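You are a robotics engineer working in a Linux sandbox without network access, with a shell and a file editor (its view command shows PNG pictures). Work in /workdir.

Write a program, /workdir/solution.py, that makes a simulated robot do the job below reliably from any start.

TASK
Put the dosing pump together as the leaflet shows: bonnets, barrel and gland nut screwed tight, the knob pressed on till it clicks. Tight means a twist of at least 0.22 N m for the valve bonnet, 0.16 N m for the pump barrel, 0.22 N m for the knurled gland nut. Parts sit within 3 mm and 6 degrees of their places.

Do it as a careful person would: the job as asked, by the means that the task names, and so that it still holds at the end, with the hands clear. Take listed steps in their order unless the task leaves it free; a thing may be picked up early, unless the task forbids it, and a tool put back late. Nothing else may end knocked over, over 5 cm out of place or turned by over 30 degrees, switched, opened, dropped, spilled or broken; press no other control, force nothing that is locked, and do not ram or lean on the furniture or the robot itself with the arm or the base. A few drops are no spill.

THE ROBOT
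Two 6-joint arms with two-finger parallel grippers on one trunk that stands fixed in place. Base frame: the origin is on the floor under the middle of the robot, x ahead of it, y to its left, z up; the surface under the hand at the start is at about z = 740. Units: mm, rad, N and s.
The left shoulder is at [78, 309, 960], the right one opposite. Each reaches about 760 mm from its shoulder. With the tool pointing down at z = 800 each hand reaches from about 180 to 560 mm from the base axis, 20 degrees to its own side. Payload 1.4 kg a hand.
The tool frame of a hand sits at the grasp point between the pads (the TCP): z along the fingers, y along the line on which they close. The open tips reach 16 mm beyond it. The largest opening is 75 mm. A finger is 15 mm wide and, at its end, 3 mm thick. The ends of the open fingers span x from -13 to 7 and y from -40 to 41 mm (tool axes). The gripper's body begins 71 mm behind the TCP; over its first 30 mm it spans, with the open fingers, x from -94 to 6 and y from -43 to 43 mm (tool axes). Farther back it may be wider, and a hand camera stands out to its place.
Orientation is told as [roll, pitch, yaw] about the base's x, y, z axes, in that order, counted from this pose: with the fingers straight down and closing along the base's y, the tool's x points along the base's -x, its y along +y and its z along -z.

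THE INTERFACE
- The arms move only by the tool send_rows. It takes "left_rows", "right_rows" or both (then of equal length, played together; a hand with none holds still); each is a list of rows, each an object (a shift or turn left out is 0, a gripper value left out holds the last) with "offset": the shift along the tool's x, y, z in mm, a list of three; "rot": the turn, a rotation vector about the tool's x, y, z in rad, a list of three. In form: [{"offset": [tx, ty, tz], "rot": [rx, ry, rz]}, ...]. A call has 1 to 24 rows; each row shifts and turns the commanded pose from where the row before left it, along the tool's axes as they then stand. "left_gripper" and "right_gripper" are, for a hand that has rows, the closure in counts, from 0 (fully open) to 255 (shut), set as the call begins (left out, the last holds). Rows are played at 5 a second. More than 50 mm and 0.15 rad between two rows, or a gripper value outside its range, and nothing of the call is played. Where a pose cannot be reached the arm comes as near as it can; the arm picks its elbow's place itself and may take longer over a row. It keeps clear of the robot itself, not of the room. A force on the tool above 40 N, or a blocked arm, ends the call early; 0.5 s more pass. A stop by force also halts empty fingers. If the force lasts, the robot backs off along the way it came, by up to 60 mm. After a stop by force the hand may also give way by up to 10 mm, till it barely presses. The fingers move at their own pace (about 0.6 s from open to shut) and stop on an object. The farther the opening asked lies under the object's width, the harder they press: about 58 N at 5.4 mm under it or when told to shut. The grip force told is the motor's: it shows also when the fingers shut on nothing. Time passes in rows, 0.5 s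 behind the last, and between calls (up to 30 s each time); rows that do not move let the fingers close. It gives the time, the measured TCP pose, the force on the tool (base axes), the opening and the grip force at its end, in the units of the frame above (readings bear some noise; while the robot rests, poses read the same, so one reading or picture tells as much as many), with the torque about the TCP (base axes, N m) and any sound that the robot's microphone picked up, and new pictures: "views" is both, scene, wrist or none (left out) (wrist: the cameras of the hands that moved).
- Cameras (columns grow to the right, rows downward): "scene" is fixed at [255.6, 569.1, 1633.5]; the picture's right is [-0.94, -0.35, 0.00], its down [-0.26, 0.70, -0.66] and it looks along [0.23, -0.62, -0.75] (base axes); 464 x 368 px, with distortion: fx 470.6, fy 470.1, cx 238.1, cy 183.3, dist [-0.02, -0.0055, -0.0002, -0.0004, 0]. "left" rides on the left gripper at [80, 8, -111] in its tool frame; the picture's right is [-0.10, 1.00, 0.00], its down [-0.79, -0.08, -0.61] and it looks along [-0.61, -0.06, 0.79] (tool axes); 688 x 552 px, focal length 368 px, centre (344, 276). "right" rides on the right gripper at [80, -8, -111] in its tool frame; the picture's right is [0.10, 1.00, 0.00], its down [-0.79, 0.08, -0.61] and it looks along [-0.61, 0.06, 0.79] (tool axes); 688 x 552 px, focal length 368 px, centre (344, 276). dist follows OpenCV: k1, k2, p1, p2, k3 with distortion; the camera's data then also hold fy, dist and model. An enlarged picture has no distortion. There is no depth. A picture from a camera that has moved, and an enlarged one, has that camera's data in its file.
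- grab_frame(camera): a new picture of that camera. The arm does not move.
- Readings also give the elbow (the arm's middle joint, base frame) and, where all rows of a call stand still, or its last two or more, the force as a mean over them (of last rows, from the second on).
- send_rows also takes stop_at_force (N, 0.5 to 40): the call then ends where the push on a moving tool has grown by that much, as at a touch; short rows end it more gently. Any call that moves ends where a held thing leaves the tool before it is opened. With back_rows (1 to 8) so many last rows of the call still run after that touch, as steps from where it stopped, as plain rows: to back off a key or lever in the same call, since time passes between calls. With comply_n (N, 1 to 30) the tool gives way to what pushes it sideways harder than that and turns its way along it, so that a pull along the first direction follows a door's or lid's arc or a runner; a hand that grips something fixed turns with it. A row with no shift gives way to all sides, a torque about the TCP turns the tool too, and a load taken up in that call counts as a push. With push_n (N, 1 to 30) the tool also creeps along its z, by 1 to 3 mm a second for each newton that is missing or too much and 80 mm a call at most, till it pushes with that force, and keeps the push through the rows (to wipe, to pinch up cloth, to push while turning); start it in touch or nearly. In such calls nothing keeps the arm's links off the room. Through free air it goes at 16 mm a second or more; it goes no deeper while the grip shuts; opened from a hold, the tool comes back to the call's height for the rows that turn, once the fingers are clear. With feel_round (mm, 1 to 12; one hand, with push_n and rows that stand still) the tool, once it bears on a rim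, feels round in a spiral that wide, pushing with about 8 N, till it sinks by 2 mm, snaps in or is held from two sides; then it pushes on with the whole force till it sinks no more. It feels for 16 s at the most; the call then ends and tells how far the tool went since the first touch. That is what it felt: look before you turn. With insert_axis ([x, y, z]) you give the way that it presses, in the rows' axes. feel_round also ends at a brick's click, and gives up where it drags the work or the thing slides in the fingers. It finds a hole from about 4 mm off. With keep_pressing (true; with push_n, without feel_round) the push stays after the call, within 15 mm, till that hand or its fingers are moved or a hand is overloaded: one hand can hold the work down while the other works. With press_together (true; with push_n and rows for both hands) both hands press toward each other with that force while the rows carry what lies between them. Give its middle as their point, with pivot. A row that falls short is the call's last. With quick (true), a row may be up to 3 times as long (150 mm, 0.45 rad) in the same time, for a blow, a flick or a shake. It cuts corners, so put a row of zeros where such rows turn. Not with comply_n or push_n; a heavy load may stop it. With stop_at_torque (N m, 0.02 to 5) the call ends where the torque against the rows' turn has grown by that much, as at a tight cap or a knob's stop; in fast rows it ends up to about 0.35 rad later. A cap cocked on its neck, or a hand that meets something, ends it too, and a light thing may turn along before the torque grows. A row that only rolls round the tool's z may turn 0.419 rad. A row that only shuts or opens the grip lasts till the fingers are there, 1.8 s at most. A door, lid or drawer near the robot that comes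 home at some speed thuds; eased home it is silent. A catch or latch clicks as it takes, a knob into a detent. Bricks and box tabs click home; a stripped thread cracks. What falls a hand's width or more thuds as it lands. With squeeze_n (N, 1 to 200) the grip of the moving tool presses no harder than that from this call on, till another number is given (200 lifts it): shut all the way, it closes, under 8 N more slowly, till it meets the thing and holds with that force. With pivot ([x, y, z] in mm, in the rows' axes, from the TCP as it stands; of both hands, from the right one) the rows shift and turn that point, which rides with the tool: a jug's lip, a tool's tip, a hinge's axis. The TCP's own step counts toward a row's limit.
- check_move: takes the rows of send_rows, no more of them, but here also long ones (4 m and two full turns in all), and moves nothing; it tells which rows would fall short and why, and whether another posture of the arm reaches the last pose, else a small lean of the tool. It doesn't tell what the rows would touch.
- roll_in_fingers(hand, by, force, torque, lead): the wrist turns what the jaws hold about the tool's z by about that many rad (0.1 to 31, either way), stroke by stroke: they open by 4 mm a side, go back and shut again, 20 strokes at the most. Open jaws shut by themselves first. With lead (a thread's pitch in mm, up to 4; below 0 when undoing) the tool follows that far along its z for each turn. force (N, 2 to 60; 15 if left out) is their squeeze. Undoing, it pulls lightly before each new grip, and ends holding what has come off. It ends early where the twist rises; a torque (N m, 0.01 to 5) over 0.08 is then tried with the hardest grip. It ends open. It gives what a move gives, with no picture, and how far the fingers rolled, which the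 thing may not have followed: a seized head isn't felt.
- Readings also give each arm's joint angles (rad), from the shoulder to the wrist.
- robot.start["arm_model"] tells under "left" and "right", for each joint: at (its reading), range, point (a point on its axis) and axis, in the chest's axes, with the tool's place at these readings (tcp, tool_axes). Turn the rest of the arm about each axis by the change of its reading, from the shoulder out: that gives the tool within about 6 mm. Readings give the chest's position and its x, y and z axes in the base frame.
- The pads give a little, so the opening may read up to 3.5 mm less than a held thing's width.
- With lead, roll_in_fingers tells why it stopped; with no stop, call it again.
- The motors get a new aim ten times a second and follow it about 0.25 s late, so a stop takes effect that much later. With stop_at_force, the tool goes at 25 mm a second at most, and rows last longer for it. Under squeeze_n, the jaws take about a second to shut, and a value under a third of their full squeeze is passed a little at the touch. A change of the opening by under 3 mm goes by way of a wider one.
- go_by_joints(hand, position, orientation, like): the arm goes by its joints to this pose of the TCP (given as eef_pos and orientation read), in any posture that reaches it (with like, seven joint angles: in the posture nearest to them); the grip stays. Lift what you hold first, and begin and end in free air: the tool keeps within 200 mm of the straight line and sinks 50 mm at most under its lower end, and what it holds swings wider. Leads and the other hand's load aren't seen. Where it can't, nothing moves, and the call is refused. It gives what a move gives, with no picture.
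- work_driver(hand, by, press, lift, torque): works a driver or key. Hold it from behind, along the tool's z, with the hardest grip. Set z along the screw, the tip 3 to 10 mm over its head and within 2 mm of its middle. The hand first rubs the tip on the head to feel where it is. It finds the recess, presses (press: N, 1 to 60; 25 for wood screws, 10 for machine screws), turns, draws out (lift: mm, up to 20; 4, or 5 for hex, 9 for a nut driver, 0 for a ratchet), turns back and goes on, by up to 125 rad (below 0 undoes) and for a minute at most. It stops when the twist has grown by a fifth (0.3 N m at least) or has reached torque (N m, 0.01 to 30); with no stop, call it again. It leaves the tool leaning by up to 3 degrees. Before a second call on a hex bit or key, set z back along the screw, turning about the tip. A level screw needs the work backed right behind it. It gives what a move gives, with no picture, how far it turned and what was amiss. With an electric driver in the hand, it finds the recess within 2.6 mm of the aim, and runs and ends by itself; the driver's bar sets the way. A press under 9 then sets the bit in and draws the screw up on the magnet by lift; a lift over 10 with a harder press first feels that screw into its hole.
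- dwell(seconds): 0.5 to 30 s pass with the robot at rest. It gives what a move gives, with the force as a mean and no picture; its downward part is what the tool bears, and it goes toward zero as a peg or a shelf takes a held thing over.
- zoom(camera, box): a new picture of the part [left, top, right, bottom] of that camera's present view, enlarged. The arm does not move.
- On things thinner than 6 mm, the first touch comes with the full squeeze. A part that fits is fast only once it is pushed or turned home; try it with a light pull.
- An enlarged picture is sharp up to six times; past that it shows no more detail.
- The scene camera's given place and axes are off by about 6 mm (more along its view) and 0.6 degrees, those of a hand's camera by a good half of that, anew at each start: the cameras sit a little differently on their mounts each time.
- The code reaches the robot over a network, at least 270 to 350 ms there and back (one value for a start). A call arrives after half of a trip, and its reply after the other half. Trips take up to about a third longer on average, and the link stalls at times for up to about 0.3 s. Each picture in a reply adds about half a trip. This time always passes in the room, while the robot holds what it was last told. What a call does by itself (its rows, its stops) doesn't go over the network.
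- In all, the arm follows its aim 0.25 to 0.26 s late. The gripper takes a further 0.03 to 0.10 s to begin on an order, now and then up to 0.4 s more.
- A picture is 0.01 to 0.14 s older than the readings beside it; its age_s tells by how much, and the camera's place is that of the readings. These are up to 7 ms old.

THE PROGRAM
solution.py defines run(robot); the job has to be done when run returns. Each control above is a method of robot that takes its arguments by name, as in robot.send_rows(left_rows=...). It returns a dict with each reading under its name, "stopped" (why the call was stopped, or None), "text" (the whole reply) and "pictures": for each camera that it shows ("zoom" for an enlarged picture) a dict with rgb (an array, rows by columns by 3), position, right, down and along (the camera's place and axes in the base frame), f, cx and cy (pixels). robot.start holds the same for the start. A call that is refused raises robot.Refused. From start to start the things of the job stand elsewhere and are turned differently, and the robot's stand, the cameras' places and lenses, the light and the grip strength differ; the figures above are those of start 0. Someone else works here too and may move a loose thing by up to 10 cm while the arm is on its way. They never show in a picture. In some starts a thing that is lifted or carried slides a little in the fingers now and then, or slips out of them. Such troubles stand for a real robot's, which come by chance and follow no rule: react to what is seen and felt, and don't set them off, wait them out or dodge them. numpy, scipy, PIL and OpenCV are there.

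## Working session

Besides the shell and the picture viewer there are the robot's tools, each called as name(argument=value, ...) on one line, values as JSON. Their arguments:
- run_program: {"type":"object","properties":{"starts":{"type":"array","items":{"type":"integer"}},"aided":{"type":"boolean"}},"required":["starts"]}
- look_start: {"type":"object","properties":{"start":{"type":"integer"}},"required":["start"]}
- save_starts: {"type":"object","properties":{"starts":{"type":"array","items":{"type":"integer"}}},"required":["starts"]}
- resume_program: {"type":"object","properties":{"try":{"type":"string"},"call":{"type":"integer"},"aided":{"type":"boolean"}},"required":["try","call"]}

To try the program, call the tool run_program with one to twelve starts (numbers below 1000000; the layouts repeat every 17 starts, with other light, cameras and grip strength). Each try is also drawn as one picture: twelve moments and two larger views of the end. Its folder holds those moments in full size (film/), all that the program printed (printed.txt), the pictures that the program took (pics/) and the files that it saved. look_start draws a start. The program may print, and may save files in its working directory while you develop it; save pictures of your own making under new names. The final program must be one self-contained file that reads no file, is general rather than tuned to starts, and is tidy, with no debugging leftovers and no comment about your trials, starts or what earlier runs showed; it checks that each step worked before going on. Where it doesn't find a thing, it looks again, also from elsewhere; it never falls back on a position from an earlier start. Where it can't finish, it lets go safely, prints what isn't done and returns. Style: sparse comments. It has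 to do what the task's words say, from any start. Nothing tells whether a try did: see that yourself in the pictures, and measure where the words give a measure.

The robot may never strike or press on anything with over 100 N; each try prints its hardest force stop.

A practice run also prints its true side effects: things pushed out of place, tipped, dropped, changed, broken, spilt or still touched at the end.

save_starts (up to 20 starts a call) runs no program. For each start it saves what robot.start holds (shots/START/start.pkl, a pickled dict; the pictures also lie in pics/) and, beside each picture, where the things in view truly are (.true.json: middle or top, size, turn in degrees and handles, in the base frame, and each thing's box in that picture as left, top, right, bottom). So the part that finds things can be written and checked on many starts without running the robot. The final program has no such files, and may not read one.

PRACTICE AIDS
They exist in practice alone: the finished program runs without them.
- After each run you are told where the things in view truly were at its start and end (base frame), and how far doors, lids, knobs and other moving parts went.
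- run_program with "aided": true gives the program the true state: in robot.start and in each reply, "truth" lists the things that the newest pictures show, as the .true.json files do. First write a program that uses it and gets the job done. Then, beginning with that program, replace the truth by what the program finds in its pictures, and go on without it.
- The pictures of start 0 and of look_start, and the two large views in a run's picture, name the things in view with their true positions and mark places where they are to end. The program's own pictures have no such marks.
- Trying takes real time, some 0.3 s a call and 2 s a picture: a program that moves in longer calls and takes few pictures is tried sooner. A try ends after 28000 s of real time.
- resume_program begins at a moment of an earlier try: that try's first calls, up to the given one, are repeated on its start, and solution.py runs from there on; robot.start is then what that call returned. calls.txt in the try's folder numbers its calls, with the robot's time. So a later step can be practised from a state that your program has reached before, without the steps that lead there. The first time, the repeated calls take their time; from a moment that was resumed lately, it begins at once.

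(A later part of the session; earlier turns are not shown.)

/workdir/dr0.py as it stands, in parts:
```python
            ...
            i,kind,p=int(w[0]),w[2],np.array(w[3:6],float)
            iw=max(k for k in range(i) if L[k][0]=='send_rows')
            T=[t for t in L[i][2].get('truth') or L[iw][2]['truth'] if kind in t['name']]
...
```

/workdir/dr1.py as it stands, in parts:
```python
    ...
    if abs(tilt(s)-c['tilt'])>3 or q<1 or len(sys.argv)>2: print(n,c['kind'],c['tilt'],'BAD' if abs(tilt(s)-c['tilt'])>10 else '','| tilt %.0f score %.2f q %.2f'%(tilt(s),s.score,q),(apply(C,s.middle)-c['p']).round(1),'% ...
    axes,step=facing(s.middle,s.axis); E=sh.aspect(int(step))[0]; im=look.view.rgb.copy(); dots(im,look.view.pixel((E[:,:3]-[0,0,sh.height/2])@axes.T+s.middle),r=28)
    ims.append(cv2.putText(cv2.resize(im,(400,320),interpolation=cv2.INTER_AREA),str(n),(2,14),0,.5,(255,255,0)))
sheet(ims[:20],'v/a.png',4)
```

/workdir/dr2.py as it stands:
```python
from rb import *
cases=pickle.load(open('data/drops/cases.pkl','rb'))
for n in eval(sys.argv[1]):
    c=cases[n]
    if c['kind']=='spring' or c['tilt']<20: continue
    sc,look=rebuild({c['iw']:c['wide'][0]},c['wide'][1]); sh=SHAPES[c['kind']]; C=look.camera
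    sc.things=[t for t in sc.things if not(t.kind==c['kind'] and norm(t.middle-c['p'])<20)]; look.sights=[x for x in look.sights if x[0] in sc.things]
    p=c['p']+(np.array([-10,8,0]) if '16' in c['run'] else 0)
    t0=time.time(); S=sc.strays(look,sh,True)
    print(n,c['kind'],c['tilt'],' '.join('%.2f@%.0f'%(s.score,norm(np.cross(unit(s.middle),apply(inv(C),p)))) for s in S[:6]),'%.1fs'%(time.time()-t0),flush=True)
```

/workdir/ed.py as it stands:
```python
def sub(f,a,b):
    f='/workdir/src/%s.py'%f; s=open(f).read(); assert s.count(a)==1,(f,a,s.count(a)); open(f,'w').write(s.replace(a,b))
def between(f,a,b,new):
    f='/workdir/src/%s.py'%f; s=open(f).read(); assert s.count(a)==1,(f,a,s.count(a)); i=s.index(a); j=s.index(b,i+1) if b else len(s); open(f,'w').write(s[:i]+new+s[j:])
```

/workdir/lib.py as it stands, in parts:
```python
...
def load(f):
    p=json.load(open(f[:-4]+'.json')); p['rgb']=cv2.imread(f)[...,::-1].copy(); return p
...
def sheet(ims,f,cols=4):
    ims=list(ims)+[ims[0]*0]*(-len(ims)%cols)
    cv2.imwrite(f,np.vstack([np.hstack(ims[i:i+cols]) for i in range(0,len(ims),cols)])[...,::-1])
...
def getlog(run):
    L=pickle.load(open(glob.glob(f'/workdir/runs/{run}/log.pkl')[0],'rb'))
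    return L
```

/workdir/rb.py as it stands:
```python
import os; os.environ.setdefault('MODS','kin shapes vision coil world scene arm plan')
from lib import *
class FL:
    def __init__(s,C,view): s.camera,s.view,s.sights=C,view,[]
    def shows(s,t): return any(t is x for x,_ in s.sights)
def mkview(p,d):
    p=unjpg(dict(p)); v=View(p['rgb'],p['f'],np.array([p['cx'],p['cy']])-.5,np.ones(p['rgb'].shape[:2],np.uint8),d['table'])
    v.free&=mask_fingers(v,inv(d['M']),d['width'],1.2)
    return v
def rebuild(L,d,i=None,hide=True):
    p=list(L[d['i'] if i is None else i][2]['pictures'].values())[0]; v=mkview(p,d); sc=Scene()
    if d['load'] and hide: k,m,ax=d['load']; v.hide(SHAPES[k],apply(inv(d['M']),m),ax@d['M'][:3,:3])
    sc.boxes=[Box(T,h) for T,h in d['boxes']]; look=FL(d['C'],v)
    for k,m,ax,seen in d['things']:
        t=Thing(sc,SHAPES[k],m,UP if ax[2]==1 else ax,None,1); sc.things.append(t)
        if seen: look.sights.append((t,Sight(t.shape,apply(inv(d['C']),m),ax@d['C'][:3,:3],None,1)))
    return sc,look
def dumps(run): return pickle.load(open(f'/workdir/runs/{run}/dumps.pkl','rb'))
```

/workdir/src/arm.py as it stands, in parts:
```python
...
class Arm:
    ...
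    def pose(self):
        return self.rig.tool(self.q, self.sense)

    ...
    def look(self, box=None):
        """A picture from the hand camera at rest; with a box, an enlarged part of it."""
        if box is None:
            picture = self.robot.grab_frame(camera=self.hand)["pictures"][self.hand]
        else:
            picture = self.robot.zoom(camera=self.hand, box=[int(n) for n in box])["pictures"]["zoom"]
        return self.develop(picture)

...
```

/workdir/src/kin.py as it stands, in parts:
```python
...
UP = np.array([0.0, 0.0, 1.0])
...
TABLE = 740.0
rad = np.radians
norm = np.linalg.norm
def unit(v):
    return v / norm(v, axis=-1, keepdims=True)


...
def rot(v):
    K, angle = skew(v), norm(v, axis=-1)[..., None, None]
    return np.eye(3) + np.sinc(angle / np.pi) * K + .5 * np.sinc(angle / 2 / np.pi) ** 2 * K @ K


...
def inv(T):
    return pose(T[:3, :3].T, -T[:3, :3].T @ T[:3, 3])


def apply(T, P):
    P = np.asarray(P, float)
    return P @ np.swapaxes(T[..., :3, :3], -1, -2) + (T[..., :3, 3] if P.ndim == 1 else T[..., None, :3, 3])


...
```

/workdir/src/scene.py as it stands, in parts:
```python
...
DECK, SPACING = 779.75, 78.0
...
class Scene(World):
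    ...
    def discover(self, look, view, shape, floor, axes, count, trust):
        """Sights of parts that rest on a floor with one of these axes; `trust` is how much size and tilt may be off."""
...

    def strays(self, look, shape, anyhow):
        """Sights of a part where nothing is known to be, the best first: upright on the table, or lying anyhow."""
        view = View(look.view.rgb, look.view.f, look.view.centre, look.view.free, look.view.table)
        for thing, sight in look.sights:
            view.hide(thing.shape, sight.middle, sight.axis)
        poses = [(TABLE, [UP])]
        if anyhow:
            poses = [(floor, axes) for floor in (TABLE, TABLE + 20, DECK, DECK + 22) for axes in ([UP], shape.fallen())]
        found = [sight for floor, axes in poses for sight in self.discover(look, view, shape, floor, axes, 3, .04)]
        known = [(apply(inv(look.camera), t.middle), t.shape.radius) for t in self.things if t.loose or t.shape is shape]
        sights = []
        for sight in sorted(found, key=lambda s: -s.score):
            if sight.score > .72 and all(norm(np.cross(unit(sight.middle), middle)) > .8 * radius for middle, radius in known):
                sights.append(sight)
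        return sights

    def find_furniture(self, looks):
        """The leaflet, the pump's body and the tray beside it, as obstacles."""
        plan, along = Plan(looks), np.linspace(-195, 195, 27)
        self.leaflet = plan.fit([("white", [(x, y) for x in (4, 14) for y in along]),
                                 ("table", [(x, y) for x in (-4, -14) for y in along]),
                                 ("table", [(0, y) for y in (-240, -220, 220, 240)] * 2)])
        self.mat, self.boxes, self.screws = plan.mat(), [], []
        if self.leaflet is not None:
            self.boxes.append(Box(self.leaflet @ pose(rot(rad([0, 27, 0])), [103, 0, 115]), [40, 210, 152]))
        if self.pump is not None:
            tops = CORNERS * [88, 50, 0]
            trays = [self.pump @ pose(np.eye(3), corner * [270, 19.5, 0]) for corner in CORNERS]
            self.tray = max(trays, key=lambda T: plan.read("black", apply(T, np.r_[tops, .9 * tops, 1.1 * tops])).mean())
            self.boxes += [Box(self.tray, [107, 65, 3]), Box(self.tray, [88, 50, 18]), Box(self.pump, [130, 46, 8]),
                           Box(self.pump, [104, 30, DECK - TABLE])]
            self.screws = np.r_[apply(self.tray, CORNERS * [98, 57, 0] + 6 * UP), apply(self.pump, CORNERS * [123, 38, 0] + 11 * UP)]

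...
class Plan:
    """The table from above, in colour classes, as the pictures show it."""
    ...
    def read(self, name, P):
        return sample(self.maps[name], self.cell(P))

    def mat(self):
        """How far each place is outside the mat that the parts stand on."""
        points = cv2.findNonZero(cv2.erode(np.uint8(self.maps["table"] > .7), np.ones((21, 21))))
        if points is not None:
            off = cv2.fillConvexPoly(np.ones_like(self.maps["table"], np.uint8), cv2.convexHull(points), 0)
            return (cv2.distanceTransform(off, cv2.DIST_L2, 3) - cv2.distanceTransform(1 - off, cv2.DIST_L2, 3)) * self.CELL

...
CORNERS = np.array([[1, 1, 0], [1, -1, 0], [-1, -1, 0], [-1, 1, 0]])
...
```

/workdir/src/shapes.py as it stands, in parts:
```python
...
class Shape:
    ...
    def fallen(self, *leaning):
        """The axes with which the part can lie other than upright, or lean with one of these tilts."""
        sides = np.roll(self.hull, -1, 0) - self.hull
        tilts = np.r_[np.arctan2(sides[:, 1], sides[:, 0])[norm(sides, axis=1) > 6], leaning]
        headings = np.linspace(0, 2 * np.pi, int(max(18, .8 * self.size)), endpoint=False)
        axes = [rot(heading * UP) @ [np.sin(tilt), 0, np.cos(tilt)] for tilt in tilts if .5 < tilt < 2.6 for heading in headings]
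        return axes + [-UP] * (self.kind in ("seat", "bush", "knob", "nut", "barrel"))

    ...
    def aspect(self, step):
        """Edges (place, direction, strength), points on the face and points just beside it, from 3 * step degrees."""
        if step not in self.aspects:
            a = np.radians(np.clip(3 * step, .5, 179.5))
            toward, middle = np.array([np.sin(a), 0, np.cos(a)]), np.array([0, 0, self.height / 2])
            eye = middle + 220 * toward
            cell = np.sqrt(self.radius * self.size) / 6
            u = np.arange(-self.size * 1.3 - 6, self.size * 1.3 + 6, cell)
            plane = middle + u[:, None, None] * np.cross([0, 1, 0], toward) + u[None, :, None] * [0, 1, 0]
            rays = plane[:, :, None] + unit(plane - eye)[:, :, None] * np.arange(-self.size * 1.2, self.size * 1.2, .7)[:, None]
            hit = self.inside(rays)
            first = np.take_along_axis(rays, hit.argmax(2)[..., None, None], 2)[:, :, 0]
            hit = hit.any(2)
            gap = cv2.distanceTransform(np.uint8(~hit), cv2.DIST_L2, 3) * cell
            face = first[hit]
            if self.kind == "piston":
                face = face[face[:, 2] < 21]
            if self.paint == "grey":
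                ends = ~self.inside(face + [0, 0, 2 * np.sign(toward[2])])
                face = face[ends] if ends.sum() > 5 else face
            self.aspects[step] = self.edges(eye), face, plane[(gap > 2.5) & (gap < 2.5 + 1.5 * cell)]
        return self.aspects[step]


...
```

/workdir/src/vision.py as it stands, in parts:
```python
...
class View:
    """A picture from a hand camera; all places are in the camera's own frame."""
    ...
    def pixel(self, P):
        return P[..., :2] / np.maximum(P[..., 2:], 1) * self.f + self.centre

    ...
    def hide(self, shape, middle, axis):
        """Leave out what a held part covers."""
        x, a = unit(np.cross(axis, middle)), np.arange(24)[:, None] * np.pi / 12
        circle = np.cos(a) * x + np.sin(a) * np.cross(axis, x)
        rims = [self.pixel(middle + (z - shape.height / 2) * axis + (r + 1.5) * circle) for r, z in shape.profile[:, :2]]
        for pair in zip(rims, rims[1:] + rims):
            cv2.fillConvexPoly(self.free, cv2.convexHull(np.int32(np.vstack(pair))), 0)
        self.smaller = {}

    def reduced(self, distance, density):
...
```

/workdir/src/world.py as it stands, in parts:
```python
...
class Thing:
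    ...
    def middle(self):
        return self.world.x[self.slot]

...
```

```bash
cd /workdir && export OMP_NUM_THREADS=1 && (python dr2.py 'range(0,80)' > /tmp/a.txt & python dr2.py 'range(80,122)' > /tmp/b.txt; wait; cat /tmp/a.txt /tmp/b.txt)
```

```text
0 seat 180 1.16@5 1.05@5 1.03@7 1.02@7 0.99@6 0.98@7 3.8s
1 seat 180 1.08@5 1.04@8 1.02@7 0.99@7 0.99@7 0.99@2 3.4s
2 seat 180 1.15@5 1.12@6 1.05@4 1.05@5 1.04@4 1.03@4 5.4s
9 piston 96 1.09@5 1.06@4 1.00@3 0.94@9 0.93@3 0.91@10 9.1s
10 piston 96 1.11@5 1.04@8 0.98@6 0.97@2 0.95@9 0.89@8 9.7s
11 piston 96 1.03@5 0.97@5 0.95@6 0.93@3 0.92@6 0.91@7 8.2s
15 bonnet 102 1.01@150 1.01@150 0.97@69 0.96@149 0.95@149 0.94@150 12.2s
16 bonnet 102 0.99@5 0.95@5 0.95@58 0.95@6 0.93@166 0.92@62 10.5s
17 bonnet 102 0.85@91 0.83@114 0.83@19 0.82@28 0.82@63 0.82@72 11.2s
21 poppet 90 1.19@100 1.15@5 1.14@5 1.13@100 1.00@96 1.00@96 1.8s
22 poppet 90 1.15@89 1.15@5 1.14@89 1.14@5 0.99@85 0.99@87 1.6s
23 poppet 90 1.16@4 1.16@3 0.90@5 0.87@4 0.83@2 0.82@2 1.1s
24 bonnet 104 0.98@4 0.86@139 0.85@143 0.85@145 0.84@140 0.83@153 11.6s
25 bonnet 104 0.91@136 0.88@124 0.85@89 0.85@149 0.84@144 0.84@73 6.0s
26 bonnet 104 0.95@217 0.93@98 0.92@217 0.92@221 0.92@101 0.91@101 11.0s
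33 poppet 90 1.19@6 1.15@6 0.95@5 0.92@5 0.84@5 0.82@5 0.9s
34 poppet 90 1.19@7 1.17@7 1.01@5 1.00@5 0.96@6 0.90@5 1.1s
35 poppet 90 1.27@6 0.99@5 0.97@6 0.93@6 0.89@7 0.88@5 1.0s
41 piston 44 0.86@94 0.85@103 0.85@17 0.82@98 0.82@101 0.81@22 10.9s
42 piston 44 1.00@62 0.99@68 0.99@62 0.91@66 0.87@63 0.85@71 11.9s
43 piston 44 0.86@44 0.83@12 0.82@18 0.81@11 0.78@100 0.77@100 8.2s
47 barrel 95 0.93@4 0.91@3 0.77@6 0.74@10 0.74@7 0.74@16 7.8s
48 barrel 95 0.97@3 0.85@30 0.83@85 0.82@96 0.80@159 0.80@25 7.9s
49 barrel 95 0.92@4 0.91@4 0.83@12 0.82@158 0.80@156 0.80@157 8.3s
53 seat 45 1.21@3 1.21@3 1.21@3 1.21@3 0.99@5 0.99@6 3.0s
54 seat 45 1.18@3 1.17@3 1.17@3 1.17@3 1.02@5 1.02@4 4.4s
55 seat 45 1.23@4 1.23@4 1.23@4 1.23@4 0.94@8 0.94@8 4.0s
71 barrel 95 0.91@9 0.90@9 0.84@171 0.82@171 0.81@171 0.79@171 5.6s
72 barrel 95 0.88@9 0.86@138 0.80@136 0.80@9 0.79@133 0.78@8 6.9s
73 barrel 95 0.93@9 0.92@9 0.75@10 0.73@10 0.72@10 6.4s
77 bonnet 104 0.90@205 0.89@202 0.88@203 0.87@204 0.84@205 0.84@188 10.1s
78 bonnet 104 0.87@196 0.87@194 0.83@194 0.81@98 0.80@202 0.79@180 10.8s
79 bonnet 104 0.95@178 0.95@165 0.95@165 0.94@175 0.93@153 0.93@175 9.4s
83 seat 90 1.24@6 1.24@6 0.99@2 0.91@169 0.90@169 0.86@6 1.9s
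84 seat 90 1.25@7 1.18@7 1.12@183 1.10@183 1.00@184 0.96@2 1.7s
85 seat 90 1.19@6 1.12@6 0.79@4 0.76@137 0.76@5 0.76@144 2.1s
86 poppet 65 1.24@4 1.24@4 1.24@4 1.24@4 1.04@2 1.04@1 0.7s
87 poppet 65  0.2s
88 bush 180 1.25@1 1.10@3 1.08@204 1.02@114 0.97@1 0.95@1 7.3s
89 bush 180 1.15@1 0.96@4 0.91@124 0.86@122 0.86@132 0.83@84 2.2s
90 bush 180 1.14@1 0.97@3 0.95@69 0.95@75 0.94@79 0.93@80 1.8s
100 bonnet 104 0.96@171 0.96@161 0.95@178 0.94@161 0.94@178 0.93@167 8.9s
101 bonnet 104 0.90@5 0.87@146 0.86@150 0.84@142 0.84@152 0.82@150 7.9s
102 bonnet 104 1.02@126 1.02@127 0.99@135 0.98@134 0.98@130 0.97@135 11.8s
103 barrel 95 1.02@3 1.01@3 0.87@2 0.80@161 0.79@7 0.78@166 7.6s
104 barrel 95 1.03@3 1.02@3 0.88@142 0.87@142 0.87@140 0.86@3 8.2s
105 barrel 95 1.03@4 1.02@4 0.98@4 0.85@2 0.81@22 0.78@15 5.6s
106 seat 180 1.26@7 1.13@12 0.97@12 0.93@6 0.93@7 0.91@12 5.7s
107 poppet 65 1.25@4 1.24@4 1.04@7 0.97@4 0.91@8 0.89@6 1.1s
108 poppet 65 1.22@4 1.22@4 1.05@4 0.90@4 0.90@4 0.87@9 1.2s
109 poppet 65 1.24@4 1.24@4 1.10@4 1.04@4 1.04@4 0.97@7 1.1s
110 bonnet 104 0.97@167 0.97@102 0.96@64 0.95@170 0.95@59 0.95@63 9.5s
111 bonnet 104 1.07@116 1.05@120 1.04@114 1.03@115 1.02@113 1.02@113 12.5s
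112 bonnet 104 0.98@105 0.97@105 0.97@105 0.96@89 0.96@89 0.96@117 12.1s
113 piston 91 1.08@6 1.07@6 1.04@7 1.04@7 1.03@7 1.01@4 10.3s
114 piston 91 0.77@3 0.75@11 0.73@6 0.72@7 0.72@91 0.72@90 14.6s
115 piston 91 1.09@3 0.96@8 0.95@15 0.91@17 0.89@72 0.89@17 15.1s
116 piston 96 1.02@6 0.97@5 0.91@7 0.82@87 0.80@9 0.79@9 8.3s
117 piston 97 1.02@2 0.99@1 0.96@5 0.95@5 0.95@76 0.94@76 9.0s
118 piston 97 1.03@3 1.02@1 0.98@2 0.95@5 0.86@73 0.86@75 8.9s
119 piston 97 1.07@4 1.00@4 0.99@3 0.98@3 0.81@10 0.81@10 6.2s
120 bush 180 1.20@9 1.05@11 1.00@193 0.99@200 0.99@96 0.98@9 6.9s
121 bush 180 1.22@8 1.06@11 0.97@10 0.97@8 0.93@8 0.93@7 1.9s
```

```bash
cd /workdir && export OMP_NUM_THREADS=1 && python - <<'E'
from ed import *
between('scene','    def strays(self','    def find_furniture','''    def strays(self, look, shape, anyhow):
        """Places where a part may be though none is known, the best first: upright on the table, or anyhow on anything."""
        C, found = look.camera, []
        view = View(look.view.rgb, look.view.f, look.view.centre, look.view.free, look.view.table)
        for thing, sight in look.sights:
            view.hide(thing.shape, sight.middle, sight.axis)
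        for floor in (DECK + 22, DECK, TABLE + 20, TABLE) if anyhow else (TABLE,):
            for box in self.boxes if floor == TABLE and shape.paint in ("grey", "black") else ():
                view.cover(apply(inv(C) @ box.T, np.r_[CORNERS + UP, CORNERS * 1. - UP * (box.middle[2] > TABLE)] * box.half))
            doubt = (floor > TABLE) * (.15 if shape.paint in ("grey", "black") else .03)
            for axes in [[UP]] + [shape.fallen()] * anyhow:
                found += [(doubt - s.score, apply(C, s.middle)) for s in self.discover(look, view, shape, floor, axes, 3, .04)]
        known, places = [(t.middle, t.shape.radius) for t in self.things if t.loose or t.shape is shape], []
        for cost, place in sorted(found, key=lambda option: option[0]):
            ray = unit(place - C[:3, 3])
            if cost < -.72 and all(norm(np.cross(ray, middle - place)) > .8 * radius for middle, radius in known):
                known.append((place, shape.size))
                places.append(place)
        return places

''')
sub('vision','''            cv2.fillConvexPoly(self.free, cv2.convexHull(np.int32(np.vstack(pair))), 0)
        self.smaller = {}
''','''            self.cover(np.vstack(pair))

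    def cover(self, corners):
        if corners[:, 2].min() > 10:
            cv2.fillConvexPoly(self.free, cv2.convexHull(np.int32(self.pixel(corners))), 0)
            self.smaller = {}
''')
sub('vision','''rims = [self.pixel(middle + (z - shape.height / 2) * axis + (r + 1.5) * circle) for r, z in shape.profile[:, :2]]''','''rims = [middle + (z - shape.height / 2) * axis + (r + 1.5) * circle for r, z in shape.profile[:, :2]]''')
sub('vision','"""Leave out what a held part covers."""','"""Leave out what a part covers."""')
s=open('rb.py').read()
s=s.replace("    for k,m,ax,seen in d['things']:","    if sc.boxes and sc.boxes[0].half[1]==210: sc.leaflet=sc.boxes[0].T@inv(pose(rot(rad([0,27,0])),[103,0,115]))\n    for k,m,ax,seen in d['things']:")
open('rb.py','w').write(s)
s=open('dr2.py').read()
s=s.replace("' '.join('%.2f@%.0f'%(s.score,norm(np.cross(unit(s.middle),apply(inv(C),p)))) for s in S[:6])","' '.join('%.0f'%(norm(np.cross(unit(s-C[:3,3]),s-p))) for s in S[:8])").replace("c['tilt']<20","c['tilt']<20 or c['kind'] in sys.argv[2:]")
open('dr2.py','w').write(s)
E
(python dr2.py 'range(0,72)' poppet seat > /tmp/a.txt & python dr2.py 'range(72,119)' poppet seat bush > /tmp/b.txt; wait; cat /tmp/a.txt /tmp/b.txt)
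```

```text
9 piston 96 5 58 8.9s
10 piston 96 5 56 9.3s
11 piston 96 5 79 8.5s
15 bonnet 102 5 69 123 11.4s
16 bonnet 102 5 58 10.1s
17 bonnet 102 3 12.1s
24 bonnet 104 7 168 171 8.8s
25 bonnet 104 89 149 93 4.8s
26 bonnet 104 217 221 208 9.7s
41 piston 44 94 17 88 47 9.9s
42 piston 44 62 8 31 88 26 9.5s
43 piston 44 12 100 47 7.1s
47 barrel 95 4 7.2s
48 barrel 95 3 85 159 39 172 46 9.4s
49 barrel 95 4 158 45 8.7s
71 barrel 95 9 5.6s
72 barrel 95 9 6.7s
73 barrel 95 9 5.5s
77 bonnet 104 86 7 8.8s
78 bonnet 104 114 193 9.8s
79 bonnet 104 178 165 175 170 160 153 87 176 7.5s
100 bonnet 104 4 89 6.7s
101 bonnet 104 5 151 141 7.5s
102 bonnet 104 5 137 131 10.6s
103 barrel 95 3 7.2s
104 barrel 95 3 142 87 8.3s
105 barrel 95 4 5.7s
110 bonnet 104 2 186 210 203 178 146 68 8.0s
111 bonnet 104 203 205 144 239 224 234 113 22 11.0s
112 bonnet 104 2 216 162 207 200 69 98 172 11.0s
113 piston 91 6 80 168 12.3s
114 piston 91 3 91 14.7s
115 piston 91 3 72 13.2s
116 piston 96 6 87 134 8.0s
117 piston 97 2 76 10.2s
118 piston 97 3 73 8.8s
```

```bash
cd /workdir && export OMP_NUM_THREADS=1 && python - <<'E'
from rb import *
cases=pickle.load(open('data/drops/cases.pkl','rb')); mats={}
for run in {c['run'] for c in cases}:
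    L=getlog(run); D=[d for d in dumps(run) if L[d['i']][0]=='send_rows' and L[d['i']][2]['pictures']]
    mats[run]=Plan([rebuild(L,d)[1] for d in D[::max(1,len(D)//24)]]).mat()
pickle.dump(mats,open('data/drops/mats.pkl','wb'))
s=open('dr2.py').read()
s=s.replace("    p=c['p']+","    sc.mat=mats[c['run']]\n    p=c['p']+").replace("for n in eval","mats=pickle.load(open('data/drops/mats.pkl','rb')); ims=[]\nfor n in eval")
s+='''    im=look.view.rgb.copy()
    for k,x in enumerate(S[:5]): u=look.view.pixel(apply(inv(C),x)); cv2.putText(im,str(k),tuple(np.int32(u)),0,.8,(0,255,0),2)
    ims.append(cv2.putText(cv2.resize(im,(550,440)),str(n),(2,14),0,.5,(255,255,0)))
sheet(ims[:9],'v/a.png',3)
'''
open('dr2.py','w').write(s)
from ed import *
sub('shapes','''            if self.paint == "grey":
                ends''','''            if self.paint == "grey" and abs(toward[2]) > .35:
                ends''')
E
python dr2.py '[25,26,77,78,79,111]'
```

```text
25 bonnet 104 147 93 21 5.7s
26 bonnet 104 209 185 202 9.7s
77 bonnet 104 86 5 8.7s
78 bonnet 104 98 193 10.1s
79 bonnet 104 162 153 87 173 20 177 8.2s
111 bonnet 104 205 227 224 177 214 113 155 22 11.2s
```

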